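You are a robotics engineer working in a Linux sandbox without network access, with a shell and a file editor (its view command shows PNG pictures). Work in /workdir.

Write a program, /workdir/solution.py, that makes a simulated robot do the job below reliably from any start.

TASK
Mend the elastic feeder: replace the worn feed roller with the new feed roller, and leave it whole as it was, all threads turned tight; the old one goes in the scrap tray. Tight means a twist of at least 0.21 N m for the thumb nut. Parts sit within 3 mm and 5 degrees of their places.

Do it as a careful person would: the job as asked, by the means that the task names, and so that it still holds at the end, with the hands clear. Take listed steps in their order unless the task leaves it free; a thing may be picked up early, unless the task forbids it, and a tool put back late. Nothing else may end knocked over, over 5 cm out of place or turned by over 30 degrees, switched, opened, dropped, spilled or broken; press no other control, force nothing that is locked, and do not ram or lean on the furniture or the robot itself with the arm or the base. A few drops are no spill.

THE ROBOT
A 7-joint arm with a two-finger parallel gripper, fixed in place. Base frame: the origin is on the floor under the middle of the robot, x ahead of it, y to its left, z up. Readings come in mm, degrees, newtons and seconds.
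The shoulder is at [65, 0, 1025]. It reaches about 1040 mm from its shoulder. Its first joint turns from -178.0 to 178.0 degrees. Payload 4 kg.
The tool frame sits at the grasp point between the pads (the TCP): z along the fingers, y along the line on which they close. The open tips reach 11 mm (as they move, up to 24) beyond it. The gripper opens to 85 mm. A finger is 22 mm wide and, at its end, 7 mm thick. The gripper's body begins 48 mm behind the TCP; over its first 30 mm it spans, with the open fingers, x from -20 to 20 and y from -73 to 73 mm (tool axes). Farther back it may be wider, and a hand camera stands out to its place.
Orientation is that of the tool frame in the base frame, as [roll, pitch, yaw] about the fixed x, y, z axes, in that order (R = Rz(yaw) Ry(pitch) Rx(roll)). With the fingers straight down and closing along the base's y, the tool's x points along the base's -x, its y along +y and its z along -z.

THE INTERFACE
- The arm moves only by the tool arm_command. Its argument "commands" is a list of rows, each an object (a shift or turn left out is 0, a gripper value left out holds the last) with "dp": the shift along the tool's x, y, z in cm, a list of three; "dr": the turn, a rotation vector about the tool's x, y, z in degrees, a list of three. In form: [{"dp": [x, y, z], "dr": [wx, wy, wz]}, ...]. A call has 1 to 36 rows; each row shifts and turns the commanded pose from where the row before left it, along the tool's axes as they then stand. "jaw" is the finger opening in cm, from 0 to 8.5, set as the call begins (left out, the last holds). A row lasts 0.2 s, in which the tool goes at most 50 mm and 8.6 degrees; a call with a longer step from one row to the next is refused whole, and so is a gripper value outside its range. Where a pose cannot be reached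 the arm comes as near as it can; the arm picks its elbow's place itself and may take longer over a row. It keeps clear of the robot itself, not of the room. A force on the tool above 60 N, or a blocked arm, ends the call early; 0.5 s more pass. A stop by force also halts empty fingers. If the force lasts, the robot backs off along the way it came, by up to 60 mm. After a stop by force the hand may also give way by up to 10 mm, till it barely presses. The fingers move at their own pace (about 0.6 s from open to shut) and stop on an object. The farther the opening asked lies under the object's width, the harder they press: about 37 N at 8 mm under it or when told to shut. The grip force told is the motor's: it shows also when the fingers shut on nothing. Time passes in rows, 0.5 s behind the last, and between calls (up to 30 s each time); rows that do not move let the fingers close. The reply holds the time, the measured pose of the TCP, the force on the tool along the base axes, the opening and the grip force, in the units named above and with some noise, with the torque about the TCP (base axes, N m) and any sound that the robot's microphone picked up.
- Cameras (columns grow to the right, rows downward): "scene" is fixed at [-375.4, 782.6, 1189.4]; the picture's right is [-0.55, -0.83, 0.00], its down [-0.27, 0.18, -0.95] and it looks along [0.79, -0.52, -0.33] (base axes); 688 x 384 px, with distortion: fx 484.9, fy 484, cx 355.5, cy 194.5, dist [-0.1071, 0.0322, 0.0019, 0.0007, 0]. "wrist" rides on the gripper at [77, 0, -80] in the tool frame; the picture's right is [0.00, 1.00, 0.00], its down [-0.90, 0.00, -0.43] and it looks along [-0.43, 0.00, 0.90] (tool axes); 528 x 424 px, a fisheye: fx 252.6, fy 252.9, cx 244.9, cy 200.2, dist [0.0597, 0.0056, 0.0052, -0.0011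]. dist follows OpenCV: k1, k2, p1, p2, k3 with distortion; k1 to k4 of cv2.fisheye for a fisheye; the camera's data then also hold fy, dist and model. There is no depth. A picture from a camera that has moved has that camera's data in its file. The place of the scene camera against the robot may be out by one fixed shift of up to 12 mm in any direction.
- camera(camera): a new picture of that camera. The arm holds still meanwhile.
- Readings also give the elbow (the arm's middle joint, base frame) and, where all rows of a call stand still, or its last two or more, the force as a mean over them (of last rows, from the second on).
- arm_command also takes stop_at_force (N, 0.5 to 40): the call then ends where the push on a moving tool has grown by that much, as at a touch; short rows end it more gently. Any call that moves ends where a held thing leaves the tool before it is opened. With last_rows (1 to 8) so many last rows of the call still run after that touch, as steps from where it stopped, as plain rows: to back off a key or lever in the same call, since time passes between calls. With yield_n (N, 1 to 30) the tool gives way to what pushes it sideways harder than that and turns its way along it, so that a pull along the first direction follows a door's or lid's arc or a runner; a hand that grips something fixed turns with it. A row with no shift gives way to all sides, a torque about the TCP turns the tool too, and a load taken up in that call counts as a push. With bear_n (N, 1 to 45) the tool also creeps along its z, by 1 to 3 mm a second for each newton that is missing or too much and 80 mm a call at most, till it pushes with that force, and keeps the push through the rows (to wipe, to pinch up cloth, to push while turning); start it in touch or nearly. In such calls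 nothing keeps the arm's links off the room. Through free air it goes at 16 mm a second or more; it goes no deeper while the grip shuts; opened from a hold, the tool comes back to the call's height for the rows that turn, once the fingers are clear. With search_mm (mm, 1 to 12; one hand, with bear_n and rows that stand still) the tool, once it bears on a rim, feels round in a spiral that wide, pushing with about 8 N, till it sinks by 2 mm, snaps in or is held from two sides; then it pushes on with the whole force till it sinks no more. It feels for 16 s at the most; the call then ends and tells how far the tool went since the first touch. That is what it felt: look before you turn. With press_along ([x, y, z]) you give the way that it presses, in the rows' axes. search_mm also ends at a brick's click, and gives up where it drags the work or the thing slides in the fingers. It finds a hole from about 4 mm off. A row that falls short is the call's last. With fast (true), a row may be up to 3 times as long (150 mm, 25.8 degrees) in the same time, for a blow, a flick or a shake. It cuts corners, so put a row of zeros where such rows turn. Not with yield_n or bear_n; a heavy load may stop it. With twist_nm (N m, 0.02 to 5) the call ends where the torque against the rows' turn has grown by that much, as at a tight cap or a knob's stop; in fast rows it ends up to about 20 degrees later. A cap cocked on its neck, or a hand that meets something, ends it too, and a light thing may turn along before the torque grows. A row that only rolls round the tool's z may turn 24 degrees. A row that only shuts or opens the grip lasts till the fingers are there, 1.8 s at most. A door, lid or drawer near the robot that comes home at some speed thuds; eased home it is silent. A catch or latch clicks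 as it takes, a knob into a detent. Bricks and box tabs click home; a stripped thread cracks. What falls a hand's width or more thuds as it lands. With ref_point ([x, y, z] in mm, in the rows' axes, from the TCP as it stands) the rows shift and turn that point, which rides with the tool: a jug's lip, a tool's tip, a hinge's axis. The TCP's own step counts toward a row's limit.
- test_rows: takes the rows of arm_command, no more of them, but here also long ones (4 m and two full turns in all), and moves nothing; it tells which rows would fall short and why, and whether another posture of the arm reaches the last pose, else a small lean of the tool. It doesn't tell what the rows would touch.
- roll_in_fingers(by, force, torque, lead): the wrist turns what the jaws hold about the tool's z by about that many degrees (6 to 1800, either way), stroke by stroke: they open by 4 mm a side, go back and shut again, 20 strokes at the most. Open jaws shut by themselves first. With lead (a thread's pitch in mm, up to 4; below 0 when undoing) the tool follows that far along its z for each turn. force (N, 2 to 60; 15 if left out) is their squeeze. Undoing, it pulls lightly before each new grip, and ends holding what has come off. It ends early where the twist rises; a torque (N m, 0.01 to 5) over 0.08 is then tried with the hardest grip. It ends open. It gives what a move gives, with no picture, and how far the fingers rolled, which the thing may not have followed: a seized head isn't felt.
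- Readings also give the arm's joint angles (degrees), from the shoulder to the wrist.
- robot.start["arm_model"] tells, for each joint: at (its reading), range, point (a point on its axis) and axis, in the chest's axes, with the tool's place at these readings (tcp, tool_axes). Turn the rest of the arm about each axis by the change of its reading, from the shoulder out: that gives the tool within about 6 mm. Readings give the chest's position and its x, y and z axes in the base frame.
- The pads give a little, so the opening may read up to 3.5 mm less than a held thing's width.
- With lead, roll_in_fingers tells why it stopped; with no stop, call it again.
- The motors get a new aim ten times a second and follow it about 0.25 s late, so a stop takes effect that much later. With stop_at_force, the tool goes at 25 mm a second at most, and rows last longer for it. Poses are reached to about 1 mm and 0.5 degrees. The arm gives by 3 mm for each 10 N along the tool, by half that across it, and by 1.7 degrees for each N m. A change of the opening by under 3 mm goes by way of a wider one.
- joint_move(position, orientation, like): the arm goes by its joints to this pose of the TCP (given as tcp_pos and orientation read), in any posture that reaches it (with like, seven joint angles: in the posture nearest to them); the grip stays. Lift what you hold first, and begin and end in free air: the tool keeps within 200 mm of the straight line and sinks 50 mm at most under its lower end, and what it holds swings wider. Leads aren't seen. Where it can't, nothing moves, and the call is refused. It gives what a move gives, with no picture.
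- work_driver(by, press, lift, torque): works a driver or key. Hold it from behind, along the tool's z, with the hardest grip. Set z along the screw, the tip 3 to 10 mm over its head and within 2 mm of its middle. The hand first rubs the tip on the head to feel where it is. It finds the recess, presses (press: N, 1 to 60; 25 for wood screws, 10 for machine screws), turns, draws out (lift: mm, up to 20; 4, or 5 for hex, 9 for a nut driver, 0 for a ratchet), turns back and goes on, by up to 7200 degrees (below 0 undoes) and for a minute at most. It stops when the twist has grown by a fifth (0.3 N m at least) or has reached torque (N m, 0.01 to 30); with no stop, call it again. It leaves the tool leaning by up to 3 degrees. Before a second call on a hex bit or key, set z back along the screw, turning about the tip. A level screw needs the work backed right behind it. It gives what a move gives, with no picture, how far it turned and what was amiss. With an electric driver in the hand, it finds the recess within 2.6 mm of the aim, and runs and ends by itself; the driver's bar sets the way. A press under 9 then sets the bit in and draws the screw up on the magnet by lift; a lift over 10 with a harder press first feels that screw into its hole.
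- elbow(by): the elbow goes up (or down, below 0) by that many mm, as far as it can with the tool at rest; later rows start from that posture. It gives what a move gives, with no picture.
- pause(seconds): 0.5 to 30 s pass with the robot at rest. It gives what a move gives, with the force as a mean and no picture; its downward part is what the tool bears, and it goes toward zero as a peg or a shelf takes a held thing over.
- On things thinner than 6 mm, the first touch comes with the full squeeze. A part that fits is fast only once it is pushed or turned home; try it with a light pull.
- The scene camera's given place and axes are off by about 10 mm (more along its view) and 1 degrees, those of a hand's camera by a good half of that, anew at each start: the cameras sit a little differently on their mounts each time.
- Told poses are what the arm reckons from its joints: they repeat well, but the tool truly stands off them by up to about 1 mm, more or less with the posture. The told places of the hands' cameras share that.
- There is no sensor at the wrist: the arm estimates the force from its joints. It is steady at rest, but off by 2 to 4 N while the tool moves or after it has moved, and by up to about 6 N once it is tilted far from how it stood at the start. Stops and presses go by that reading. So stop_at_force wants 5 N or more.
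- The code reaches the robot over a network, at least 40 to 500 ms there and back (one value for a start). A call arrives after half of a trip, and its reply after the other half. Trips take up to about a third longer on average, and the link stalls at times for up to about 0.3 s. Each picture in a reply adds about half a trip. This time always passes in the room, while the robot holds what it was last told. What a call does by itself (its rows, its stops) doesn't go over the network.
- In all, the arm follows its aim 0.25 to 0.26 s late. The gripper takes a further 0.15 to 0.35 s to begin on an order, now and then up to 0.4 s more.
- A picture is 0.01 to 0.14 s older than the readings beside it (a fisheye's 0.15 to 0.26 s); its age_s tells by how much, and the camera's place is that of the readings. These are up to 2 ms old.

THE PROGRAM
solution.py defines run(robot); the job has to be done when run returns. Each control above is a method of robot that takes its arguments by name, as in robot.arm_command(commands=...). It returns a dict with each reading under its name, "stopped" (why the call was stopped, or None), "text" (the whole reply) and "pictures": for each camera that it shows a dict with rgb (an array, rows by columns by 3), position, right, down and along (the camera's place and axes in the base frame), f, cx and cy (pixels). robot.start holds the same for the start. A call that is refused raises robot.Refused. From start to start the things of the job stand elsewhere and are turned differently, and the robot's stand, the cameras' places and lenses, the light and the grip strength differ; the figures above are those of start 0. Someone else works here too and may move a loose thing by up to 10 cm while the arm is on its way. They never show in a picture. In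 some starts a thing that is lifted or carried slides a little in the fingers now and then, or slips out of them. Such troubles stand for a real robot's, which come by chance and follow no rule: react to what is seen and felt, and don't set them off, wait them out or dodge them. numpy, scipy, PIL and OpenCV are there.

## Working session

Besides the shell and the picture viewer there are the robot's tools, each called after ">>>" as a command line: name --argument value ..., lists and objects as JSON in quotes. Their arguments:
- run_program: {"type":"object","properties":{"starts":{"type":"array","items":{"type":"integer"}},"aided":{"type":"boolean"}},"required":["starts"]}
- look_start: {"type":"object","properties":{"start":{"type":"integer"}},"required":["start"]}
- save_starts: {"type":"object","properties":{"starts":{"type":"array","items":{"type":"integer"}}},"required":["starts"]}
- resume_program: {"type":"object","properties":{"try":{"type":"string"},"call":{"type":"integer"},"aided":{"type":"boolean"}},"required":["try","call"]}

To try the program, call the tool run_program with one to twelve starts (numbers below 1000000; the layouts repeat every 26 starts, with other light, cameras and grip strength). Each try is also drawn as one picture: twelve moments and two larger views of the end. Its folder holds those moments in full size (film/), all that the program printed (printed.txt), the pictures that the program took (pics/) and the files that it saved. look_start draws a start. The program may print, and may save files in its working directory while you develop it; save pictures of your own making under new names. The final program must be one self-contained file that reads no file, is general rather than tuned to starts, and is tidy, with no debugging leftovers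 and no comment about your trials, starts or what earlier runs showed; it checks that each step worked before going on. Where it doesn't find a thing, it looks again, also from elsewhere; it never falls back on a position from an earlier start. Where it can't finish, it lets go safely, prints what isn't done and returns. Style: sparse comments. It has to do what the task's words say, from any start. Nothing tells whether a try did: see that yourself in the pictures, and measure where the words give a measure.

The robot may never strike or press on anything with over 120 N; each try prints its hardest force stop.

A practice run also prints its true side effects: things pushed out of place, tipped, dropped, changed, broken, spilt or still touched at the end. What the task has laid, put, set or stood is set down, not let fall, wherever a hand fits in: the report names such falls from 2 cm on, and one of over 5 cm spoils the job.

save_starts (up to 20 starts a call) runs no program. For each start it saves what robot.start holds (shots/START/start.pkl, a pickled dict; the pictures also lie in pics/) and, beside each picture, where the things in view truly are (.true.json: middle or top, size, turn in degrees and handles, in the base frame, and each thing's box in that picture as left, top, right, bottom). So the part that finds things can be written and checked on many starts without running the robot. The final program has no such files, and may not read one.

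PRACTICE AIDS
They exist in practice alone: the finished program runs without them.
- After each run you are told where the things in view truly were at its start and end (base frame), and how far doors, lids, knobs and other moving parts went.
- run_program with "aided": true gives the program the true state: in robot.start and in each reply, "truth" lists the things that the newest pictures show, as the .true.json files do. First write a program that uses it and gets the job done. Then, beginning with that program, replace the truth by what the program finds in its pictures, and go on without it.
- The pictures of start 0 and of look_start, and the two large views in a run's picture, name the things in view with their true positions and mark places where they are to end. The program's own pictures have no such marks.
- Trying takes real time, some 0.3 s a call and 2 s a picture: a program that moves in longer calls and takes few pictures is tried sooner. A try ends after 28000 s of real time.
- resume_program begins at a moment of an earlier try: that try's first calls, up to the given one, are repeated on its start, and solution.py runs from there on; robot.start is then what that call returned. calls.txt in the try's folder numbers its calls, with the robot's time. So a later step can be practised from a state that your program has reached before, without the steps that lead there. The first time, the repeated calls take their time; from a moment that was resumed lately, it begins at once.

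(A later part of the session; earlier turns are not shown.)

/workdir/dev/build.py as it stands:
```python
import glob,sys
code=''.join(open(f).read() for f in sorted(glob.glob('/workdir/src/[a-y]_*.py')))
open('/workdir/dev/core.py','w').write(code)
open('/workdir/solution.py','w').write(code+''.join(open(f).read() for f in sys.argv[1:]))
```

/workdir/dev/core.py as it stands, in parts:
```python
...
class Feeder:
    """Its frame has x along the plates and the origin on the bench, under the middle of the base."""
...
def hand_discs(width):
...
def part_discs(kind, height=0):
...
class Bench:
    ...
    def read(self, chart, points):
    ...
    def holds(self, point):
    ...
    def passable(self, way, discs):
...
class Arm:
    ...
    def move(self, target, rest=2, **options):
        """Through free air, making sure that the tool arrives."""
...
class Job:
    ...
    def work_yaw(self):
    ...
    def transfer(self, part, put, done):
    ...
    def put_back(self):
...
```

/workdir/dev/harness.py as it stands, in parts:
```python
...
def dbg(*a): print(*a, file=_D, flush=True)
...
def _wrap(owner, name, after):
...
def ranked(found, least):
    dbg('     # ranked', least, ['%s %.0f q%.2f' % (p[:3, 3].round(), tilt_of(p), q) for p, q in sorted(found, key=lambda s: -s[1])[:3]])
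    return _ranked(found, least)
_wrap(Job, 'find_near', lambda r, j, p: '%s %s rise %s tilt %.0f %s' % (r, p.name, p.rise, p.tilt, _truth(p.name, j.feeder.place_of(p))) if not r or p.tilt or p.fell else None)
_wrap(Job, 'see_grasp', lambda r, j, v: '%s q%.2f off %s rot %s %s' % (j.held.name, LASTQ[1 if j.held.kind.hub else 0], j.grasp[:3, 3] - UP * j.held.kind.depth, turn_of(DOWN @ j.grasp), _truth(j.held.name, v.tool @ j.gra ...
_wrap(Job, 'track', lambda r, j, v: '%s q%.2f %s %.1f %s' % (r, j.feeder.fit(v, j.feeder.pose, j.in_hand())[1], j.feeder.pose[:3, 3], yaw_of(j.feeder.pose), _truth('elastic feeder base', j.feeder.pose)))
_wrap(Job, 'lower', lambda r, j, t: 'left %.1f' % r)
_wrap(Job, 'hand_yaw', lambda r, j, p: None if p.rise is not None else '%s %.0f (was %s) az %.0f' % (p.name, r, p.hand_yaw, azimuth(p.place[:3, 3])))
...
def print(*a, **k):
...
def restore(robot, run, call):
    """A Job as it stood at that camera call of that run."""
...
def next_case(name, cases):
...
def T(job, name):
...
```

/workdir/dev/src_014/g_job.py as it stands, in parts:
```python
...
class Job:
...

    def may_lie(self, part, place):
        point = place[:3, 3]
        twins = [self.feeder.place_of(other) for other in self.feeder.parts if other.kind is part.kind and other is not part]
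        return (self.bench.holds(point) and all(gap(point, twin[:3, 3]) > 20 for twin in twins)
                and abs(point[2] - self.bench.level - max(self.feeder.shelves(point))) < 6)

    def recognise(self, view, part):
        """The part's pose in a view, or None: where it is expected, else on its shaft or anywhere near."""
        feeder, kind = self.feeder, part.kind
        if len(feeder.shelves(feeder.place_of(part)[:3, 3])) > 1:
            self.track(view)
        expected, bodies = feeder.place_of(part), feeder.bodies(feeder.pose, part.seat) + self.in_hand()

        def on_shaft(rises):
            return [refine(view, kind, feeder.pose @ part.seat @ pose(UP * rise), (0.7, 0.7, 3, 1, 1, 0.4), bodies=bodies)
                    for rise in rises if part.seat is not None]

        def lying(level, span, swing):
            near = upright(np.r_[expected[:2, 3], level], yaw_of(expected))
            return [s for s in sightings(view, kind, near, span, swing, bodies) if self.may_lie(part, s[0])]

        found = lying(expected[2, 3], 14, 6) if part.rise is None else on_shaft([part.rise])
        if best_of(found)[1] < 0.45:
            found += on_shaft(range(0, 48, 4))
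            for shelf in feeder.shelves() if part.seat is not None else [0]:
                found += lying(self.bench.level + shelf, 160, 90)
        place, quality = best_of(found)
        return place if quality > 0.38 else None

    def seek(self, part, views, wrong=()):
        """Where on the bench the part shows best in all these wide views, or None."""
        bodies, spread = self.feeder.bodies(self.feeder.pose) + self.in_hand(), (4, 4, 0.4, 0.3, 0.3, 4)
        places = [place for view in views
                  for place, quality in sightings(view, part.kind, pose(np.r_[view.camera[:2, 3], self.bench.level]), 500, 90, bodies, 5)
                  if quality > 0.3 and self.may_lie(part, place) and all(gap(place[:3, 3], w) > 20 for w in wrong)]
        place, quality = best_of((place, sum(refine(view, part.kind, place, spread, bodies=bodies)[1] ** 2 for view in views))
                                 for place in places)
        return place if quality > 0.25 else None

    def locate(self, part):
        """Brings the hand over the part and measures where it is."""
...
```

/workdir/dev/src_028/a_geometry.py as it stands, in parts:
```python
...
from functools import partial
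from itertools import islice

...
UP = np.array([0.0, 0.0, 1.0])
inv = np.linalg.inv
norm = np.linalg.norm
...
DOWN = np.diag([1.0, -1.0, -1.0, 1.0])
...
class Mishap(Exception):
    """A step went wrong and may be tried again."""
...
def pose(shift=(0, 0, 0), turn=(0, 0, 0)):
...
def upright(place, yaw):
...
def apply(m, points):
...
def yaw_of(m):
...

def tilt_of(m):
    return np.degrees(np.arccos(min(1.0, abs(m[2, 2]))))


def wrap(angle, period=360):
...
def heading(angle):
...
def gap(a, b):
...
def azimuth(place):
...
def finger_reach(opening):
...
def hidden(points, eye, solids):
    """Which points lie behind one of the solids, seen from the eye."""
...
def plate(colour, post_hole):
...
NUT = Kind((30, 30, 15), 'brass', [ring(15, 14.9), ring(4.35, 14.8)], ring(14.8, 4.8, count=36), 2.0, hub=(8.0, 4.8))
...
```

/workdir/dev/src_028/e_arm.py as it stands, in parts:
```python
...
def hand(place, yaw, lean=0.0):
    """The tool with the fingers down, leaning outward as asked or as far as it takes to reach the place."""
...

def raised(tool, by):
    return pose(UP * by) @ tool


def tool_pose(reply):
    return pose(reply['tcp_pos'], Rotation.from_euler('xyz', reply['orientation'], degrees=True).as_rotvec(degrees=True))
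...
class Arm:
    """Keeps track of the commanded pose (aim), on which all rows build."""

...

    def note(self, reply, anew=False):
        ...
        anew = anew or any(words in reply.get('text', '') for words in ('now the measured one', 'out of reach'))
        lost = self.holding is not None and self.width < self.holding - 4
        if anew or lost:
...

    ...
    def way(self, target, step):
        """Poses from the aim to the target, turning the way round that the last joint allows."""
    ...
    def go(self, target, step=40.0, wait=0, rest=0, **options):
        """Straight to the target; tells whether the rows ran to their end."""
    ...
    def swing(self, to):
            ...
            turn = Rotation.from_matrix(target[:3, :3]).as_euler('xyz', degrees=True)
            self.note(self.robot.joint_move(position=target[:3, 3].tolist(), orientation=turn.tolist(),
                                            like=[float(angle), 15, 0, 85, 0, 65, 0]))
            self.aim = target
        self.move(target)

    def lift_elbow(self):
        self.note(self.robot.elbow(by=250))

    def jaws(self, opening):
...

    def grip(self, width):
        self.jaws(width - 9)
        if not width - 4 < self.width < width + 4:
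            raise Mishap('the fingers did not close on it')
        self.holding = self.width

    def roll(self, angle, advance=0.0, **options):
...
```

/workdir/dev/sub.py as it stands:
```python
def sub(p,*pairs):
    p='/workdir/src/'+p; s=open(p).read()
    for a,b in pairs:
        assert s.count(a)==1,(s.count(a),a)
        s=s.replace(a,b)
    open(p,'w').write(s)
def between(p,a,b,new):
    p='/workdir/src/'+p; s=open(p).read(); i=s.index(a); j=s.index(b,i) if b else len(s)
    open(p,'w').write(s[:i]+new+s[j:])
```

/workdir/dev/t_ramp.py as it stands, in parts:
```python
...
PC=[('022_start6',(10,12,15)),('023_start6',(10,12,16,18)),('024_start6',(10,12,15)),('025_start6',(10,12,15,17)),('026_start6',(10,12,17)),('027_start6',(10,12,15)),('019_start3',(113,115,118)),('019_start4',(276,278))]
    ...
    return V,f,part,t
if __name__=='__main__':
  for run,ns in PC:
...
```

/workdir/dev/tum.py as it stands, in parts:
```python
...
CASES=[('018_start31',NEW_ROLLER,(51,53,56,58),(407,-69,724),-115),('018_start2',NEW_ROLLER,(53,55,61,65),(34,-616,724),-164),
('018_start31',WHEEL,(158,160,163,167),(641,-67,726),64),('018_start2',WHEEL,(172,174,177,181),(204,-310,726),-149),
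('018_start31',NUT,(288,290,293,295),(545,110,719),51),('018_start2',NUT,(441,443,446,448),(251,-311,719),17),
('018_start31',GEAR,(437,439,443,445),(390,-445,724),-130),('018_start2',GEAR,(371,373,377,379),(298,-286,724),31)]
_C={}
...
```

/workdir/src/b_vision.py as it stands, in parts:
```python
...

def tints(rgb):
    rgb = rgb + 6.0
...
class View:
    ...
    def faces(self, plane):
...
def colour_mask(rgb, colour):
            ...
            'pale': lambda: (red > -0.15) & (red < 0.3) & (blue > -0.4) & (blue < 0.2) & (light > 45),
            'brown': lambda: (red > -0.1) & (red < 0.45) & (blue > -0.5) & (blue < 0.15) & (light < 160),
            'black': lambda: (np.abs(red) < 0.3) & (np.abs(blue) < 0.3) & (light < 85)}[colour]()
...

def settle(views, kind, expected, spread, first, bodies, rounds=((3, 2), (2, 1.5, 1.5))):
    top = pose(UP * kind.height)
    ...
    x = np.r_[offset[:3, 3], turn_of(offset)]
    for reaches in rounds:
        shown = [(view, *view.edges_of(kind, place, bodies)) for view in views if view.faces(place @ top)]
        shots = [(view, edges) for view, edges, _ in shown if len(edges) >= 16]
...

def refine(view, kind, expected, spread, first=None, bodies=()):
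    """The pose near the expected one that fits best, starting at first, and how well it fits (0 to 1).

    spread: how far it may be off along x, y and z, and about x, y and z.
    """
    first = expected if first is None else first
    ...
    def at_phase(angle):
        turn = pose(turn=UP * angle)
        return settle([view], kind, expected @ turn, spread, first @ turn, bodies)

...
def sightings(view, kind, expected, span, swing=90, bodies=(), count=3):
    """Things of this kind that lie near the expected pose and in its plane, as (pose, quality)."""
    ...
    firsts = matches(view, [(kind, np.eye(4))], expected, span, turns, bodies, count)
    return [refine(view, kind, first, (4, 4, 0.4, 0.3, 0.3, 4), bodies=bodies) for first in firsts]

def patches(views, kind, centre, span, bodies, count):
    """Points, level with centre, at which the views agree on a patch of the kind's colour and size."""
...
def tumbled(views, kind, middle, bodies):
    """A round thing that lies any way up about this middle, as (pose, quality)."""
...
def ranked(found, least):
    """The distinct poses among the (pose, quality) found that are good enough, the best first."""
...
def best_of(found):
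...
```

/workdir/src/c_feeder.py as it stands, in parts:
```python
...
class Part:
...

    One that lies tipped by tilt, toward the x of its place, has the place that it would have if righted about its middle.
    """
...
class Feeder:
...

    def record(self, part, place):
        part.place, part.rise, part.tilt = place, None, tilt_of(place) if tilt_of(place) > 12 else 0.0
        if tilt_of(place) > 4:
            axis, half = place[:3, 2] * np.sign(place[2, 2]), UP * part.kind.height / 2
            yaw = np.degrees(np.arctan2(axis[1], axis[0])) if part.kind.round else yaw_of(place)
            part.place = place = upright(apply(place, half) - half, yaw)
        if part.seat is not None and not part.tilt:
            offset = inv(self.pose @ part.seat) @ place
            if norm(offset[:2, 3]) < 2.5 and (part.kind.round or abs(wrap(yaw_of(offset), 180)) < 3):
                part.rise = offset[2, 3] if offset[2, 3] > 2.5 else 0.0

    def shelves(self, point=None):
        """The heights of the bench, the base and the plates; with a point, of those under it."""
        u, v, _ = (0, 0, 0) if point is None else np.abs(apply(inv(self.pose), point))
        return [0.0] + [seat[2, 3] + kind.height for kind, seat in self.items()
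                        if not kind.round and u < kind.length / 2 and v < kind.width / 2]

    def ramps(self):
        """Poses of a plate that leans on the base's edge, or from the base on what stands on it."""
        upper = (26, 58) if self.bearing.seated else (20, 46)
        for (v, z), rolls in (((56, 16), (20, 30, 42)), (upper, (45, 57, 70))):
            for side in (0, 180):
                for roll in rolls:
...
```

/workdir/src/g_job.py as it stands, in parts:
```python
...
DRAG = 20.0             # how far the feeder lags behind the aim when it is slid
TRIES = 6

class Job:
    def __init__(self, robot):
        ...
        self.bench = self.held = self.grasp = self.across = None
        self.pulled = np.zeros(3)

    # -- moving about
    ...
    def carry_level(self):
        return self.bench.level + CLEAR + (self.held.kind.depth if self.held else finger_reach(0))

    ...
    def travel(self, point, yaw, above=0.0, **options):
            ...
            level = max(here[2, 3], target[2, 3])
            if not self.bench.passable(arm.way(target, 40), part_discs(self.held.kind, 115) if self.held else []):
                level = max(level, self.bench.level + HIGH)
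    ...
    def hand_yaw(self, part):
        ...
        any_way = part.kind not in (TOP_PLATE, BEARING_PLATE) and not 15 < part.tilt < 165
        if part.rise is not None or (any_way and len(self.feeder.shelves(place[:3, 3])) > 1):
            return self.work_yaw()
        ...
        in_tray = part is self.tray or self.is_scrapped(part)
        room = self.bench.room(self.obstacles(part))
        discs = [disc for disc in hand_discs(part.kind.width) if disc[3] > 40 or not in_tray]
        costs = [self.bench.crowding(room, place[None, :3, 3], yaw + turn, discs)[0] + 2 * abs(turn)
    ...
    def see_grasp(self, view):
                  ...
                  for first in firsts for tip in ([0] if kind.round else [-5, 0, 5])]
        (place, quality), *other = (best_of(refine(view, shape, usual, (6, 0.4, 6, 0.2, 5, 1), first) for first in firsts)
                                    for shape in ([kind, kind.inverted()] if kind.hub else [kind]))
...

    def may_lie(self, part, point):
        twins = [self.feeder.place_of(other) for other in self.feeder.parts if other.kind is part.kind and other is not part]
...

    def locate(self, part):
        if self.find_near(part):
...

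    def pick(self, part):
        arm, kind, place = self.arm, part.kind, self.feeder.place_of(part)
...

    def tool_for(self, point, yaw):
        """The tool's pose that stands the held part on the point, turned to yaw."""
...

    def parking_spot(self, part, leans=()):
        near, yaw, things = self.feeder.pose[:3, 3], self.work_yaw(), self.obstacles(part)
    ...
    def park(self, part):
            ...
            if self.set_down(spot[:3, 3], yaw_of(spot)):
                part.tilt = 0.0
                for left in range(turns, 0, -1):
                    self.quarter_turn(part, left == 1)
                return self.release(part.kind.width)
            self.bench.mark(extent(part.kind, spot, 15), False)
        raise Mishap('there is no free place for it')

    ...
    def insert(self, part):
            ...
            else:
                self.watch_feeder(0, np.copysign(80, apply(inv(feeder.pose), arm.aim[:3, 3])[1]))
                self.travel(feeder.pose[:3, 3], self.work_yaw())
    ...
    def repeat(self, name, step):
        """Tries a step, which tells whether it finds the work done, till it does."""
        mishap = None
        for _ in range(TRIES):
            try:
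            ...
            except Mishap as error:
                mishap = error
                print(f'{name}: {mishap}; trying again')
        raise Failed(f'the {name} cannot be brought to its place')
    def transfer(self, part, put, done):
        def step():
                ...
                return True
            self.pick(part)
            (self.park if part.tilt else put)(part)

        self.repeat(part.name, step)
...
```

```bash
cd /workdir; sed -n '476,505p' runs/019_start6/dbg.txt | cut -c1-230; echo; sed -n '388,425p' runs/019_start6/dbg.txt | grep -v "travel/" | cut -c1-200
```

```text
304 728 insert/feel_down n=2 bear_n=6 search_mm=4 [651.9, -27.2, 788.4] [179.8, -1.0, 35.9] F [0.2, 0.9, -0.5] w 39.2 j7 10 stopped in row 2: it sank and bears again, or is held from two sides; the commanded pose is now the measur
305 730 insert/release/open_round n=5 jaw=5.4 [651.9, -27.3, 789.4] [179.8, -1.0, 35.9] F [-0.7, 1.1, -1.3] w 54.4 j7 10   
306 731 insert/release/rise n=2 [652.3, -26.9, 847.5] [179.7, -1.1, 35.9] F [-0.2, 0.3, -0.2] w 54.4 j7 12   
307 732 travel/travel/move n=3 jaw=5.4 [653.3, -26.4, 847.4] [179.9, 0.1, 34.9] F [0.5, -0.9, -1.6] w 54.4 j7 12   
308 pic vantages/look/look
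     # track True q0.64 [636.5 -38.4 705. ] -145.3 true [635.0, -39.0, 754.0] err [1.5 0.6 1.5] yaw -145.0/-145.3 tilt 0 
     # recognise gear q0.46 [653.4 -26.7 765.5] true [651.0, -27.0, 768.0] err [2.4 0.3 3.5] yaw -145.0/-145.1 tilt 0 
===== fit the top plate real 722
     # hand_yaw top plate 35 (was 34.79761709999639) az 8 
309 736 travel/travel/move n=6 jaw=6.6 [587.0, 77.2, 848.0] [-180.0, 0.1, 35.0] F [0.6, 0.1, -1.7] w 66.4 j7 -4   
310 pic vantages/look/look
     # recognise top plate q0.70 [587.1  76.4 704.8] true [586.0, 75.0, 708.0] err [1.1 1.4 0.8] yaw -145.0/34.8 tilt 0 
     # hand_yaw top plate 35 (was 34.79761709999639) az 8 
311 737 travel/travel/move n=3 jaw=6.6 [587.0, 77.1, 847.8] [-180.0, 0.1, 34.9] F [0.8, 0.2, -1.8] w 66.4 j7 -4   
312 743 pick/reach_down n=25 sf=10 [586.8, 76.5, 727.2] [-180.0, 0.1, 35.0] F [-0.6, 0.5, -0.5] w 66.4 j7 -9   
313 pic pick/look
     # recognise top plate q0.70 [587.   75.9 704.9] true [586.0, 75.0, 708.0] err [1.  0.9 0.9] yaw -145.0/34.8 tilt 0 
314 744 pick/grip/jaws n=1 jaw=4.3 [586.7, 76.3, 727.7] [-179.9, 0.1, 35.0] F [-1.4, 0.2, -0.3] w 52.0 j7 -9   
315 747 pick/rise n=8 [587.2, 76.1, 845.8] [180.0, 0.1, 34.9] F [-0.8, -0.5, -2.3] w 52.0 j7 -4   
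316 748 travel/travel/move n=4 [591.0, 27.2, 845.5] [180.0, 0.1, 34.9] F [-1.0, 1.4, -3.1] w 52.0 j7 1   
317 pic vantages/look/look
     # see_grasp top plate q0.00 off [-0.5  0.1  0.8] rot [ 0.  -0.  -0.1] true [590.0, 26.0, 826.0] err [0.6 0.8 0.8] yaw -145.0/34.8 tilt 0 
     # track True q0.66 [636.1 -37.8 705. ] -145.3 true [635.0, -39.0, 754.0] err [1.1 1.2 1.5] yaw -145.0/-145.3 tilt 0 
318 750 travel/travel/move n=4 [635.9, -38.3, 846.0] [179.9, 0.1, 34.9] F [-2.2, 1.8, -2.5] w 52.0 j7 12   
319 pic insert/look/look
     # see_grasp top plate q0.00 off [-0.5  0.1  0.9] rot [-0.   0.  -0.1] true [635.0, -39.0, 826.0] err [0.6 0.3 1.3] yaw -145.0/34.8 tilt 0 
320 752 insert/move n=3 [637.1, -37.3, 840.3] [180.0, 0.1, 34.9] F [0.3, 0.7, -2.0] w 52.0 j7 11   
321 754 insert/lower n=18 sf=5 [636.3, -37.8, 824.9] [180.0, 0.1, 34.9] F [-0.3, 1.0, -1.9] w 52.0 j7 11 stopped in row 9: the force on the tool changed by as much as was asked; the commanded pose now lies on the row's line,   
     # lower left 24.2 
322 760 insert/feel_down n=2 bear_n=6 search_mm=4 [635.4, -38.8, 825.2] [179.9, -0.6, 34.8] F [0.2, 0.8, -2.7] w 52.0 j7 11 stopped in row 2: it sank and bears again, or is held from two sides; the commanded pose is now the measur

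     # DROP gear at [ 20.5   0.  142.3]
!!!!! gear: it slipped (test); trying again
256 642 recover/release/open_round n=5 jaw=6.04 [619.7, -49.1, 847.5] [180.0, -0.2, 34.8] F [0.4, 1.3, -0.9] w 60.5 j7 10   
     # hand_yaw gear 35 (was None) az -5 
258 pic vantages/look/look
     # track True q0.68 [636.2 -38.2 705. ] -145.2 true [635.0, -39.0, 754.0] err [1.2 0.8 1.5] yaw -145.0/-145.2 tilt 0 
     # recognise gear q0.36 NONE 
260 pic vantages/look/look
     # track True q0.68 [636.5 -37.7 705. ] -145.2 true [635.0, -39.0, 754.0] err [1.5 1.3 1.5] yaw -145.0/-145.2 tilt 0 
     # recognise gear q0.54 [616.8 -48.  763. ] true [619.0, -49.0, 785.0] err - yaw -123.0/37.6 tilt 27 
     # find_near True gear rise None tilt 0 true [619.0, -49.0, 785.0] err - yaw -123.0/37.6 tilt 27 (5s)
     # hand_yaw gear 35 (was None) az -5 
262 652 pick/reach_down n=13 sf=10 [617.1, -48.1, 787.1] [-179.9, 0.1, 34.9] F [0.8, 0.2, 0.2] w 54.4 j7 7   
263 654 pick/grip/jaws n=1 jaw=3.1 [617.9, -49.0, 788.7] [179.8, 0.0, 34.7] F [2.3, -2.0, 1.1] w 40.8 j7 7   
264 655 pick/rise n=5 [616.9, -47.7, 847.8] [-180.0, 0.0, 34.8] F [-1.0, 1.2, -1.0] w 40.3 j7 9   
266 pic vantages/look/look
     # see_grasp gear q0.00 off [0. 0. 0.] rot [0. 0. 0.] true [620.0, -48.0, 844.0] err - yaw -120.0/34.8 tilt 25 
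     # track True q0.67 [636.3 -38.4 705. ] -145.3 true [635.0, -39.0, 754.0] err [1.3 0.6 1.5] yaw -145.0/-145.3 tilt 0 
267 658 insert/move n=3 [619.5, -49.7, 841.3] [-179.9, 0.0, 27.6] F [-0.9, -0.1, -0.2] w 40.3 j7 3   
268 663 insert/lower n=24 sf=5 [618.8, -49.5, 789.0] [-179.9, 0.1, 27.7] F [-1.5, 1.6, -0.8] w 40.3 j7 2 stopped in row 24: the force on the tool changed by as much as was asked; the commanded pose no
     # lower left 1.7 (4s)
269 665 insert/release/open_round n=5 jaw=5.4 [619.3, -49.5, 789.4] [-179.9, 0.1, 27.7] F [-0.4, 0.9, -0.4] w 54.1 j7 2   
270 666 insert/release/rise n=2 [619.4, -50.5, 848.1] [-179.9, 0.0, 27.6] F [-0.4, -0.4, -1.8] w 54.1 j7 4   
272 pic vantages/look/look
     # track True q0.70 [636.1 -38.3 705. ] -145.3 true [635.0, -39.0, 754.0] err [1.1 0.7 1.5] yaw -145.0/-145.3 tilt 0 
     # recognise gear q0.41 [587.4 -24.5 721. ] true [619.0, -49.0, 785.0] err - yaw -126.0/-137.6 tilt 26 
     # hand_yaw gear 35 (was None) az -3 
274 pic vantages/look/look
```

```bash
cd /workdir; cat > /tmp/e2.py <<'EOF'
import sys; sys.path.insert(0,'/workdir/dev')
from sub import *
sub('a_geometry.py',('from itertools import islice','from itertools import chain, islice'),
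('''def tilt_of(m):''','''def raised(m, by):
    return pose(UP * by) @ m


def tilt_of(m):'''))
sub('b_vision.py',
("""'brown': lambda: (red > -0.1) & (red < 0.45) & (blue > -0.5) & (blue < 0.15) & (light < 160),""","""'brown': lambda: (red > -0.1) & (red < 0.45) & (blue > -0.5) & (red - blue > 0.11) & (light < 210),"""),
('def settle(views, kind, expected, spread, first, bodies, rounds=((3, 2), (2, 1.5, 1.5))):','def settle(views, kind, expected, spread, first, bodies):'),
('''    for reaches in rounds:
        shown''','''    for reaches in ((5, 4), (3, 2), (2, 1.5, 1.5))[len(views) == 1:]:
        shown'''),
('def refine(view, kind,','def refine(views, kind,'),('return settle([view], kind,','return settle(views, kind,'),
('''    return [refine(view, kind, first, (4, 4, 0.4, 0.3, 0.3, 4), bodies=bodies) for first in firsts]''','''    return [refine([view], kind, first, FLAT, bodies=bodies) for first in firsts]'''),
('''def tints(rgb):''','''# How far a pose may be off along x, y and z, and about them.
FLAT, TIPPED = (4, 4, 0.4, 0.3, 0.3, 4), (6, 6, 6, 12, 12, 4)
ON_SHAFT, IN_FINGERS = (0.7, 0.7, 3, 1, 1, 0.4), (6, 0.4, 6, 0.2, 5, 1)


def tints(rgb):'''),
('''    """The pose near the expected one that fits best, starting at first, and how well it fits (0 to 1).

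    spread: how far it may be off along x, y and z, and about x, y and z.
    """''','''    """The pose near the expected one that fits best, starting at first, and how well it fits (0 to 1)."""'''))
sub('e_arm.py',('''def raised(tool, by):
    return pose(UP * by) @ tool


''',''),
('''    """Keeps track of the commanded pose (aim), on which all rows build."""''','''    """Keeps track of the commanded pose (aim), on which all rows build, and of the least width of what it holds."""'''),
('self.width < self.holding - 4','self.width < self.holding'),
('''    def grip(self, width):
        self.jaws(width - 9)
        if not width - 4 < self.width < width + 4:
            raise Mishap('the fingers did not close on it')
        self.holding = self.width
''','''    def grip(self, width, least=None):
        self.jaws(0 if least else width - 9)
        if not (least or width - 4) < self.width < width + 4:
            raise Mishap('the fingers did not close on it')
        self.holding = least or self.width - 4
'''),
('''            self.note(self.robot.joint_move(position=target[:3, 3].tolist(), orientation=turn.tolist(),
                                            like=[float(angle), 15, 0, 85, 0, 65, 0]))
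            self.aim = target
''','''            try:
                self.note(self.robot.joint_move(position=target[:3, 3].tolist(), orientation=turn.tolist(),
                                                like=[float(angle), 15, 0, 85, 0, 65, 0]))
                self.aim = target
            except self.robot.Refused:
                self.go(target, stop_at_force=15)
'''))
between('c_feeder.py','    def record(','    def shelves(','''    def record(self, part, place):
        kind, tilt = part.kind, tilt_of(place)
        part.rise, part.tilt = None, tilt if tilt > (12 if kind.round else 4) else 0.0
        if tilt > 1.5 and (kind.round or not part.tilt):
            axis, half = place[:3, 2] * np.sign(place[2, 2]), UP * kind.height / 2
            yaw = np.degrees(np.arctan2(axis[1], axis[0])) if kind.round else yaw_of(place)
            place = upright(apply(place, half) - half, yaw)
        height = place[2, 3] - self.pose[2, 3]
        part.place = raised(place, -height) if height < 3 and not part.tilt else place
        if part.seat is not None and not part.tilt:
            offset = inv(self.pose @ part.seat) @ place
            if norm(offset[:2, 3]) < 2.5 and (kind.round or abs(wrap(yaw_of(offset), 180)) < 3):
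                part.rise = offset[2, 3] if offset[2, 3] > 2.5 else 0.0

    def admits(self, tool, opening):
        """Whether the fingers can come down to this pose from above."""
        y, tip = opening / 2, finger_reach(opening)
        points = apply(tool, np.array([(x, side * (y + out), tip - 26 * (out > 10)) for x in np.linspace(-16, 16, 6)
                                       for out in (-2, 4, 9, 16, 23) for side in (-1, 1)]))
        return not any(hidden(apply(inv(m), points), UP * 1e5, solids).any() for m, solids in self.bodies(self.pose))

''')
sub('c_feeder.py',('''    One that lies tipped by tilt, toward the x of its place, has the place that it would have if righted about its middle.''',
'''    A round one that lies tipped by tilt, toward the x of its place, has the place that it would have if righted.'''))
sub('g_job.py',('TRIES = 6','TRIES = 10'),
('''        self.pulled = np.zeros(3)
''','''        self.pulled, self.wary = np.zeros(3), False
'''),
('''        return self.bench.level + CLEAR + (self.held.kind.depth if self.held else finger_reach(0))''',
'''        hanging = self.held.kind.depth + 40 * bool(self.held.tilt) if self.held else finger_reach(0)
        return self.bench.level + CLEAR + hanging'''),
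('''            if not self.bench.passable(arm.way(target, 40), part_discs(self.held.kind, 115) if self.held else []):''',
'''            load = [(x + self.grasp[0, 3], *rest) for x, *rest in part_discs(self.held.kind, 115)] if self.held else []
            if not self.bench.passable(arm.way(target, 40), load):'''),
('''        if part.rise is not None or (any_way and len(self.feeder.shelves(place[:3, 3])) > 1):''','''        if part.rise is not None:'''),
('''        room = self.bench.room(self.obstacles(part))
        discs = [disc''','''        lift = max(place[2, 3] - self.bench.level, 0)
        room = self.bench.room([(*thing, top - lift) for *thing, top in self.obstacles(part)])
        discs = [disc'''),
('refine(view, shape, usual, (6, 0.4, 6, 0.2, 5, 1), first)','refine([view], shape, usual, IN_FINGERS, first)'))
between('g_job.py','    def may_lie(','    def locate(','''    def may_lie(self, part, place):
        """Whether this pose is over the bench and not that of another part."""
        top = apply(place, UP * part.kind.height)
        others = [apply(self.feeder.place_of(other), UP * other.kind.height) - top for other in self.feeder.parts
                  if other is not part and other.kind.round == part.kind.round and (other.place is not None or other.seated)]
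        return (self.bench.holds(top) and apply(place, part.kind.corners)[:, 2].min() > self.bench.level - 7
                and not any(norm(other[:2]) < 12 and abs(other[2]) < 7 for other in others))

    def bodies(self, part):
        return self.feeder.bodies(self.feeder.pose, part.seat) + self.in_hand()

    def recognise(self, view, part):
        """The part's pose, if the view shows it about where it is expected."""
        expected, bodies = self.feeder.place_of(part), self.bodies(part)
        place, quality = best_of(sightings(view, part.kind, expected, 14, 6, bodies) if part.rise is None
                                 else [refine([view], part.kind, expected, ON_SHAFT, bodies=bodies)])
        return place if quality > 0.42 else None

    def examine(self, part, views, point):
        """The pose, tipped any way, in which the views together show the part near the point, or None."""
        kind, feeder, bodies, found = part.kind, self.feeder, self.bodies(part), []
        planes = [(pose(np.r_[point[:2], self.bench.level + z]), 160, 90) for z in (0, 14, 28)]
        if gap(point, feeder.pose[:3, 3]) < 200:
            planes += [(raised(feeder.pose, z), 100, 90) for z in range(42, 103, 12)]
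            planes += [] if kind.round else [(ramp, 40, 9) for ramp in feeder.ramps()]
        for plane, span, swing in planes:
            firsts = [place for view in views if view.faces(plane)
                      for place, quality in sightings(view, kind, plane, span, swing, bodies) if quality > 0.15]
            fits = [refine(views, kind, first, TIPPED, bodies=bodies) for first in firsts]
            found += [fit for fit in fits if self.may_lie(part, fit[0])]
            if best_of(found)[1] > 0.6:
                break
        return next(chain(ranked(found, 0.45), self.seek_tumbled(part, views, point, 160, 0.5)), None)

    def seek(self, part, views):
        """The places on the bench at which the part shows in these wide views, the likeliest first."""
        kind, bodies = part.kind, self.bodies(part)
        places = [place for view in views
                  for place, quality in sightings(view, kind, pose(np.r_[view.camera[:2, 3], self.bench.level]), 500, 90, bodies, 5)
                  if quality > 0.3 and self.may_lie(part, place)]
        yield from ranked([(place, sum(refine([view], kind, place, FLAT, bodies=bodies)[1] ** 2 for view in views))
                           for place in places], 0.25)

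    def seek_tumbled(self, part, views, point, span, least):
        """The poses near the point in which a round part that does not lie flat may be, the likeliest first."""
        kind, bodies, found = part.kind, self.bodies(part), []
        half = UP * kind.width / 2
        for shelf in self.feeder.shelves() if kind.round else []:
            middles = patches(views, kind, np.r_[point[:2], self.bench.level + shelf] + half, span, bodies, 8)
            found += [tumbled(views, kind, middle, bodies) for middle in middles
                      if self.bench.holds(middle) and shelf == max(self.feeder.shelves(middle))]
        yield from ranked([fit for fit in found if self.may_lie(part, fit[0])], least)

    def find_near(self, part):
        """Brings the hand over the part and measures where it is, if that is near where it is thought to be."""
        feeder = self.feeder
        options = {} if self.held else {'jaw': (min(part.kind.width, 52) + 14) / 10}
        for _ in range(4):
            point, views = feeder.place_of(part)[:3, 3], []
            for view in self.vantages(point, self.hand_yaw(part), **options):
                views.append(view)
                if gap(point, feeder.pose[:3, 3]) < 120:
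                    self.track(view)
                place = None if part.tilt or (self.wary and part.rise is None) else self.recognise(view, part)
                if place is not None:
                    break
            else:
                place = self.examine(part, views, point)
            if place is None:
                return False
            feeder.record(part, place)
            if gap(part.place[:3, 3], point) < (12 if len(views) == 1 else 45):
                return True
        return False

''')
between('g_job.py','    def pick(','    def tool_for(','''    def hold(self, part):
        """The tool's pose for a grip on the part, and the part's pose in the tool; None where the fingers have no room."""
        kind, place, yaw = part.kind, self.feeder.place_of(part), self.hand_yaw(part)
        depth = min(kind.depth, kind.height / 2 - 3 + finger_reach(kind.width)) if part.tilt else kind.depth
        if kind.round or part.rise is not None:
            return hand(place[:3, 3] + UP * depth, yaw), pose(UP * depth) @ DOWN
        for along in sorted(range(-80, 81, 20), key=abs):
            sides = apply(place, np.array([(along, side * kind.width / 2, kind.height / 2) for side in (-1, 1)]))
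            point = np.r_[sides.mean(0)[:2], max(sides[:, 2].min() - kind.height / 2, self.bench.level)]
            tool = hand(point + UP * depth, yaw)
            if self.feeder.admits(tool, kind.width + 14):
                return tool, pose(((place[:3, 3] - point) @ heading(yaw), 0, depth)) @ DOWN

    def shove(self, plate):
        """Pushes a plate that lies against the feeder along it, with shut fingers, till one end stands out."""
        frame, room, options = self.feeder.pose, self.bench.room(self.obstacles(plate)[2:]), []
        for u, v, _ in apply(inv(frame) @ plate.place, np.array([(-95, 0, 4), (95, 0, 4)])):
            least, tips = (45, 18) if abs(v) < 58 else (70, 2)
            side, v = np.sign(u), np.copysign(max(abs(v), least), v)
            start, end, out = (apply(frame, np.array([x, v, tips + finger_reach(0)])) for x in (u + side * 28, side * 55, -side * 135))
            yaw = azimuth(start) + np.clip(wrap(yaw_of(frame) + np.copysign(90, v) - azimuth(start)), -168, 168)
            crowding = (self.bench.crowding(room, start[None], yaw, hand_discs(0))
                        + self.bench.crowding(room, out[None], yaw_of(plate.place), hand_discs(plate.kind.width)))
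            options.append(((start, end, yaw), -crowding[0] - abs(u)))
        start, end, yaw = best_of(options)[0]
        self.travel(start, yaw, jaw=0)
        self.reach_down(hand(start, yaw))
        self.arm.go(hand(end, yaw), step=5, stop_at_force=15)
        plate.place = pose((self.arm.aim[:3, 3] - start) * 0.7) @ plate.place
        self.arm.go(pose((start - end) * 0.2) @ self.arm.aim)
        self.rise()

    def pick(self, part):
        arm, kind, place = self.arm, part.kind, self.feeder.place_of(part)
        tool, grasp = self.hold(part)
        on_feeder = len(self.feeder.shelves(place[:3, 3])) > 1
        if part.rise is not None and kind is NUT:
            self.unscrew(part)
        else:
            self.travel(tool[:3, 3], yaw_of(tool), jaw=(kind.width + 14) / 10)
            self.reach_down(tool)
            if abs(grasp[0, 3]) > 10:
                part.tilt = max(part.tilt, DROOP)
            elif not (kind.round or on_feeder or part.tilt) and self.recognise(arm.look(), part) is None and not self.wary:
                raise Mishap('it has been moved')
            arm.grip(kind.width, 4 if part.tilt and not kind.round else None)
        self.held, self.grasp, part.rise, part.place = part, grasp, None, place
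        if not (self.rise(step=5, stop_at_force=14) if on_feeder else self.rise(step=15)):
            raise Mishap('it does not come off')

''')
sub('g_job.py',('TRIES = 10','DROOP = 12.0            # of a plate held by its end\nTRIES = 10'),
('''                part.tilt = 0.0
                for left in range(turns, 0, -1):
                    self.quarter_turn(part, left == 1)
''','''                part.tilt = 0.0
                for left in range(turns, 0, -1):
                    self.quarter_turn(part, left == 1)
                if not part.kind.round and self.arm.width < 30:
                    self.topple(part)
'''),
('''    def parking_spot(''','''    def topple(self, plate):
        """Lets go of a plate that stands on its long edge and tips it over with a finger."""
        self.open_round(plate.kind.width)
        self.arm.go(raised(self.arm.aim, 30))
        self.arm.go(self.arm.aim @ pose((0, 48, 0)), step=5, stop_at_force=10)

    def parking_spot('''),
('np.copysign(80, apply','np.copysign(115, apply'),
('''        mishap = None
        for _ in range(TRIES):''','''        mishap, self.wary = None, False
        for _ in range(TRIES):'''),
('''                mishap = error
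''','''                mishap, self.wary = error, True
'''),
('''            self.pick(part)
            (self.park if part.tilt else put)(part)
''','''            if self.hold(part) is None:
                self.wary = True
                return self.shove(part)
            self.pick(part)
            (self.park if part.tilt else put)(part)
'''))
EOF
python /tmp/e2.py; python dev/build.py; python -c "import sys; sys.path.insert(0,'dev'); import core"; grep -h -B1 -A1 "pic pick/look" runs/019*/dbg.txt | grep recognise | cut -c1-60 | sort | awk '{print $3,$5}' | tr '\n' ' '
```

```text
bearing q0.72 bearing q0.75 bearing q0.75 top q0.68 top q0.70 top q0.70 top q0.70 top q0.70 top q0.70 top q0.70 top q0.73 
```

```bash
cd /workdir/dev; cat > t_exam.py <<'EOF'
from tum import *
from t_ramp import PC
import time,sys,core,tum
np.set_printoptions(precision=0,suppress=True)
class B:
    level=704.
    def holds(s,p): return True
def job_at(run,ns):
    V=[view(run,n) for n in ns]; j=Job.__new__(Job); f=j.feeder=Feeder(); f.pose=V[-1].st['feeder']; j.held=None; j.bench=B(); j.bench.level=f.pose[2,3]
    for p,(r,pl) in zip(f.parts,V[0].st['parts']): p.rise,p.place=r,pl
    return j,V
_r=core.ranked
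def ranked(found,least):
    out=[];
    for p,q in sorted(found,key=lambda s:-s[1]):
        if all(norm(p[:3,3]-o[:3,3])>6 for o,_ in out): out.append((p,q))
    LOG.append(' '.join('%.2f'%q for _,q in out[:3])); return _r(found,least)
core.ranked=ranked
def test(run,ns,pick,point=None):
    global LOG
    j,V=job_at(run,ns); part=pick(j.feeder); point=j.feeder.place_of(part)[:3,3] if point is None else point
    part.rise=None; part.place=pose(point); LOG=[]; t=time.time(); P=j.examine(part,V,point)
    c=point if P is None else apply(P,UP*part.kind.height/2)
    tr=min([t for v in V for t in v.truth if t['name']==part.name.replace('new ','')],key=lambda t:norm(t['centre']-c))
    print(run[2:],part.name,'true',apply(inv(j.feeder.pose),np.array(tr['centre'])),tr['tilt'],'->','NONE' if P is None else 'err %s tilt %.0f'%(c-tr['centre'],tilt_of(P)),LOG,'%.0fs'%(time.time()-t),flush=True)
if __name__=='__main__':
    if sys.argv[1]=='a':
        for run,ns in PC: test(run,ns,lambda f:f.top); tum._C.clear()
        test('019_start6',(258,260),lambda f:f.gears[1],np.array([619,-49,704.]))
    if sys.argv[1]=='b':
        for run,kind,ns,c,hd in CASES:
            test(run,ns[1:],lambda f:min((p for p in f.parts if p.kind is kind),key=lambda p:gap(f.place_of(p)[:3,3],c)),np.array(c,float))
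EOF
(python t_exam.py a > /tmp/a.txt 2>&1 &) ; python t_exam.py b; sleep 20; cat /tmp/a.txt
```

```text
8_start31 new feed roller true [ -19. -121.   20.] 90 -> err [-2. -1. -4.] tilt 85 ['0.19 0.18 0.17', '0.61 0.33 0.27'] 6s
8_start2 new feed roller true [241. 380.  20.] 90 -> err [ 0. -0. -0.] tilt 83 ['0.24 0.24 0.19', '0.74 0.22 0.20'] 5s
8_start31 hand wheel true [-62. 109.  22.] 90 -> err [-2. -4. -2.] tilt 89 ['0.22 0.22 0.20', '0.63 0.30 0.20'] 5s
8_start2 hand wheel true [242.  29.  22.] 90 -> err [-0. -0. -1.] tilt 89 ['0.23 0.21 0.20', '0.69 0.35 0.35'] 5s
8_start31 thumb nut true [-220.  -15.   15.] 90 -> err [-4. -4.  1.] tilt 86 ['0.26 0.23 0.21', '0.68 0.26'] 3s
8_start2 thumb nut true [200.   7.  15.] 90 -> err [-0. -1. -1.] tilt 89 ['0.31 0.30 0.29', '0.54 0.52 0.41'] 4s
8_start31 gear true [354. -73.  20.] 90 -> err [ 0. -2.  6.] tilt 90 ['0.23 0.22 0.19', '0.55 0.40 0.39'] 5s
8_start2 gear true [172. -37.  20.] 90 -> err [1. 1. 5.] tilt 89 ['0.40 0.34 0.32', '0.65 0.55 0.53'] 18s
2_start6 top plate true [15. 65. 15.] 28 -> err [ 2.  1. -0.] tilt 28 ['0.83 0.34 0.32'] 4s
3_start6 top plate true [ -8. -87.   3.] 180 -> err [1. 1. 0.] tilt 0 ['0.65 0.36 0.27'] 4s
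4_start6 top plate true [ 9. 81. 11.] 162 -> err [2. 1. 0.] tilt 18 ['0.78 0.45 0.31'] 3s
5_start6 top plate true [  2. -42.  39.] 57 -> err [1. 1. 0.] tilt 57 ['0.62 0.32 0.27'] 42s
6_start6 top plate true [-6. 67. 15.] 24 -> err [ 1.  2. -0.] tilt 24 ['0.76 0.33 0.24'] 3s
7_start6 top plate true [  3. -98.   3.] 0 -> err [1. 1. 1.] tilt 1 ['0.65 0.38 0.25'] 3s
9_start3 top plate true [-8. 66. 15.] 27 -> err [-0. -0. -0.] tilt 27 ['0.71 0.32 0.31'] 3s
9_start4 top plate true [ 2. 79. 12.] 19 -> err [ 1.  1. -1.] tilt 18 ['0.71 0.19'] 2s
```

```bash
cd /workdir; tail -1 /tmp/a.txt; cat > dev/x_pdrop.py <<'EOF'
def run(robot):
    call, u, v, turn = next_case('pdrop', [(109, 3, 8, 1), (109, -5, -18, -3), (109, 0, -42, 0), (151, 4, 10, 2), (151, -6, -24, 4), (151, 0, 38, 0), (151, 12, -55, -20), (151, 30, 20, 35), (109, 40, 25, -30), (109, 0, 0.8, 0), (109, 120, 10, 60), (151, -110, 0, 10)])
    job = restore(robot, '019_start6', call); f, arm = job.feeder, job.arm
    part = f.top if call == 109 else f.bearing
    job.pick(part); p = apply(f.pose, np.array([u, v, 0.]))
    job.travel(p, job.work_yaw() + turn); arm.jaws(58); arm.move(arm.aim, rest=8)
    first = [1]; bring = job.bring_near
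    def once():
        if first: first.pop(); raise Mishap('test')
        bring()
    job.bring_near = once
    try: job.transfer(part, job.insert, lambda part: part.seated); job.put_back()
    except Failed as e: print(e)
    dbg('# END', (u, v, turn), T(job, part.name))
EOF
python - <<'EOF'
p='/workdir/dev/harness.py'; s=open(p).read()
s=s.replace("if not r or p.tilt or p.fell else None)","if not r or p.tilt or p.fell or j.wary else None)")
s=s.replace("LASTQ[1 if j.held.kind.hub else 0]","LASTQ[1]")
s=s.replace("_wrap(Job, 'lower'","_wrap(Job, 'hold', lambda r, j, p: 'NO ROOM' if r is None else 'along %.0f' % r[1][0, 3] if abs(r[1][0, 3]) > 5 else None)\n_wrap(Job, 'lower'")
s=s.replace("    dbg('     # ranked', least, ['%s %.0f q%.2f' % (p[:3, 3].round(), tilt_of(p), q) for p, q in sorted(found, key=lambda s: -s[1])[:3]])",
"""    out = []
    for p, q in sorted(found, key=lambda s: -s[1]):
        if all(norm(p[:3, 3] - o[:3, 3]) > 6 for o, _ in out): out.append((p, q))
    dbg('     # ranked', least, ['%s %.0f q%.2f' % (p[:3, 3].round(), tilt_of(p), q) for p, q in out[:2]])""")
open(p,'w').write(s)
EOF
echo 0 > dev/case_pdrop.txt; python dev/build.py dev/harness.py dev/x_pdrop.py
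cat > dev/story.sh <<'EOF'
#!/bin/bash
# story.sh RUN [from] [to]: the notable lines of a run
sed -n "${2:-1},${3:-9999}p" /workdir/runs/$1*/dbg.txt | grep -E "CASE|END|DROP|!!!!!|find_near|ranked|# hold|shove|topple|thud|Traceback|Error|lower left [0-9]*[5-9]\.|lower left [0-9][0-9]" | sed 's/^ *//; s/stopped in row/sir/' | cut -c1-${4:-150}
EOF
chmod +x dev/story.sh
```

```text
9_start6 gear true [20. -1. 80.] 27 -> err [ 0.  2. -2.] tilt 11 ['0.59 0.53 0.42'] 9s
```

>>> resume_program --try "019_start6" --call 109 --aided true

```text
start 6: the program ran to its end; ended at 573 s after 92 calls; force stops 0; side effects: none; picture: runs/029_start6/film.png
truly, at the start (base frame, mm): elastic feeder base middle [635.0, -39.0, 754.0], turned -145.0 degrees; feed roller middle [532.0, -220.0, 719.0], turned -154.0 degrees; pinch roller middle [618.0, -51.0, 735.0], turned -145.0 degrees; bearing plate middle [635.0, -39.0, 758.0], turned -145.0 degrees; top plate middle [635.0, -39.0, 781.0], turned -145.0 degrees; hand wheel middle [652.0, -27.0, 794.0], turned -145.0 degrees; thumb nut middle [699.0, 6.0, 792.0], turned -145.0 degrees; thumb nut middle [571.0, -83.0, 792.0], turned -145.0 degrees; worn feed roller middle [652.0, -27.0, 735.0], turned -145.0 degrees; scrap top [292.0, -251.0, 708.0], turned -95.0 degrees
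truly, at the end (base frame, mm): elastic feeder base middle [634.0, -36.0, 754.0], turned -143.0 degrees; feed roller middle [532.0, -220.0, 719.0], turned -154.0 degrees; pinch roller middle [617.0, -48.0, 735.0], turned -144.0 degrees; bearing plate middle [633.0, -35.0, 758.0], turned -143.0 degrees; top plate middle [633.0, -36.0, 781.0], turned -143.0 degrees; hand wheel middle [466.0, -262.0, 713.0], turned -145.0 degrees; thumb nut middle [649.0, -186.0, 711.0], turned 144.0 degrees; thumb nut middle [547.0, -130.0, 711.0], turned -156.0 degrees; worn feed roller middle [650.0, -24.0, 735.0], turned -143.0 degrees; scrap top [292.0, -251.0, 708.0], turned -95.0 degrees; iron plug middle [785.0, 191.0, 725.0], turned 45.0 degrees; poly mailer middle [834.0, -226.0, 734.0], its own corners [[776.0, -460.0, 733.0], [1071.0, -190.0, 735.0], [891.0, 8.0, 733.0], [596.0, -262.0, 733.0]], 100% lying open; banded mailer bundle middle [835.0, -227.0, 718.0], turned 41.0 degrees; scrap tray middle [292.0, -251.0, 720.0], turned -95.0 degrees
top plate: test; trying again
top plate: it does not come off; trying again
```

```bash
cd /workdir; dev/story.sh 029
```

```text
# CASE (109, 3, 8, 1)
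!!!!! top plate: test; trying again
# ranked 0.45 ['[658. -69. 742.] 60 q0.69', '[650. -65. 726.] 15 q0.41']
# find_near True top plate rise None tilt 60 true [658.0, -72.0, 745.0] err - yaw -145.0/-145.2 tilt 60 (43s)
# hold NO ROOM 
17 421 shove/travel/move n=11 [562.3, -146.5, 887.6] [-179.8, 0.2, -54.8] F [1.0, 1.3, -0.1] w 66.4 j7 -72   
18 423 shove/travel/move n=3 jaw=0 [562.2, -146.1, 847.6] [-179.8, 0.2, -54.9] F [-0.6, -0.2, -0.8] w 0.0 j7 -73   
19 428 shove/reach_down n=21 sf=10 [562.1, -145.6, 746.1] [-179.9, 0.2, -54.9] F [0.5, -0.2, -0.9] w 0.0 j7 -78   
20 431 shove n=14 sf=15 [617.1, -107.7, 746.9] [-179.9, 0.2, -54.9] F [-0.6, 0.5, 0.7] w 0.0 j7 -78   
21 432 shove n=1 [606.4, -114.9, 746.9] [-179.8, 0.2, -54.8] F [0.5, 0.7, -0.7] w 0.0 j7 -79   
22 433 shove/rise n=3 [605.7, -116.0, 847.4] [-179.8, 0.1, -54.9] F [0.9, 0.6, -0.7] w 0.0 j7 -75   
# ranked 0.45 ['[703. -53. 721.] 1 q0.68', '[750. -20. 720.] 2 q0.31']
# find_near True top plate rise None tilt 0 true [701.0, -54.0, 724.0] err [1.8 1.  0.6] yaw -145.0/35.1 tilt 0 (12s)
# hold along -80 
# hold along -80 
!!!!! top plate: it does not come off; trying again
# ranked 0.45 ['[710. -42. 721.] 1 q0.69', '[757.  -9. 721.] 1 q0.35']
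# find_near True top plate rise None tilt 0 true [708.0, -43.0, 724.0] err [1.8 1.3 0.8] yaw -146.0/34.3 tilt 0 (12s)
# hold along -60 
# hold along -60 
# ranked 0.45 ['[576.  72. 704.] 0 q0.69', '[569.  66. 704.] 1 q0.31']
# find_near True top plate rise None tilt 0 true [576.0, 71.0, 708.0] err [0.3 0.8 1. ] yaw -143.0/36.7 tilt 0 (11s)
# find_near True top plate rise 0.0 tilt 0 true [633.0, -36.0, 781.0] err [1.3 0.8 1. ] yaw -143.0/-143.4 tilt 0 
# END (3, 8, 1) ['top plate v/z [ 2. -0. 76.] tilt 0 yaw 0']
```

```bash
cd /workdir; cat > /tmp/e3.py <<'EOF'
import sys; sys.path.insert(0,'/workdir/dev')
from sub import *
sub('g_job.py',('''        on_feeder = len(self.feeder.shelves(place[:3, 3])) > 1
''','''        on_feeder, by_its_end = len(self.feeder.shelves(place[:3, 3])) > 1, abs(grasp[0, 3]) > 10
'''),('''            if abs(grasp[0, 3]) > 10:
''','''            if by_its_end:
'''),
('''        if not (self.rise(step=5, stop_at_force=14) if on_feeder''','''        if on_feeder and by_its_end:
            side = np.sign(apply(inv(self.feeder.pose), place[:3, 3])[1])
            arm.go(pose(25 * side * self.feeder.pose[:3, 1] + 5 * UP) @ arm.aim, step=5, stop_at_force=14)
        if not (self.rise(step=5, stop_at_force=14) if on_feeder'''))
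EOF
python /tmp/e3.py; python dev/build.py dev/harness.py dev/x_pdrop.py; sed -i 's/|shove|topple|/|shove n=[0-9][0-9]|topple n=[0-9][0-9]|pick\/grip|/' dev/story.sh; sed -i 's/cut -c1-${4:-150}/sed -E "s\/^([0-9]+) [0-9]+ (pick.grip).* w ([0-9.]+) .*\/\\1 grip \\3\/" | uniq | cut -c1-${4:-150}/' dev/story.sh; cat dev/story.sh
```

```text
#!/bin/bash
# story.sh RUN [from] [to]: the notable lines of a run
sed -n "${2:-1},${3:-9999}p" /workdir/runs/$1*/dbg.txt | grep -E "CASE|END|DROP|!!!!!|find_near|ranked|# hold|shove n=[0-9][0-9]|topple n=[0-9][0-9]|pick/grip|thud|Traceback|Error|lower left [0-9]*[5-9]\.|lower left [0-9][0-9]" | sed 's/^ *//; s/stopped in row/sir/' | sed -E "s/^([0-9]+) [0-9]+ (pick.grip).* w ([0-9.]+) .*/\1 grip \3/" | uniq | cut -c1-${4:-150}
```

>>> resume_program --try "019_start6" --call 109 --aided true

```text
start 6: the program ran to its end; ended at 490 s after 119 calls; force stops 0; side effects: none; picture: runs/030_start6/film.png
truly, at the start (base frame, mm): elastic feeder base middle [635.0, -39.0, 754.0], turned -145.0 degrees; feed roller middle [532.0, -220.0, 719.0], turned -154.0 degrees; pinch roller middle [618.0, -51.0, 735.0], turned -145.0 degrees; bearing plate middle [635.0, -39.0, 758.0], turned -145.0 degrees; top plate middle [635.0, -39.0, 781.0], turned -145.0 degrees; hand wheel middle [652.0, -27.0, 794.0], turned -145.0 degrees; thumb nut middle [699.0, 6.0, 792.0], turned -145.0 degrees; thumb nut middle [571.0, -83.0, 792.0], turned -145.0 degrees; worn feed roller middle [652.0, -27.0, 735.0], turned -145.0 degrees; scrap top [292.0, -251.0, 708.0], turned -95.0 degrees
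truly, at the end (base frame, mm): elastic feeder base middle [635.0, -39.0, 754.0], turned -145.0 degrees; feed roller middle [532.0, -220.0, 719.0], turned -154.0 degrees; pinch roller middle [618.0, -51.0, 735.0], turned -145.0 degrees; bearing plate middle [635.0, -40.0, 758.0], turned -145.0 degrees; gear middle [652.0, -28.0, 768.0], turned -145.0 degrees; gear middle [618.0, -51.0, 768.0], turned -139.0 degrees; top plate middle [592.0, 33.0, 708.0], turned -145.0 degrees; hand wheel middle [466.0, -262.0, 713.0], turned -145.0 degrees; thumb nut middle [649.0, -186.0, 711.0], turned 144.0 degrees; thumb nut middle [547.0, -130.0, 711.0], turned -156.0 degrees; scrap top [292.0, -251.0, 708.0], turned -95.0 degrees; poly mailer middle [834.0, -226.0, 734.0], its own corners [[776.0, -460.0, 733.0], [1071.0, -190.0, 735.0], [891.0, 8.0, 733.0], [596.0, -262.0, 733.0]], 100% lying open; banded mailer bundle middle [835.0, -227.0, 718.0], turned 41.0 degrees; iron plug middle [785.0, 191.0, 725.0], turned 45.0 degrees; scrap tray middle [292.0, -251.0, 720.0], turned -95.0 degrees
top plate: test; trying again
top plate: the arm did not get to its place; trying again
top plate: the arm did not get to its place; trying again
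top plate: the arm did not get to its place; trying again
top plate: the arm did not get to its place; trying again
top plate: the arm did not get to its place; trying again
top plate: the arm did not get to its place; trying again
top plate: the arm did not get to its place; trying again
top plate: the arm did not get to its place; trying again
top plate: the arm did not get to its place; trying again
the top plate cannot be brought to its place
```

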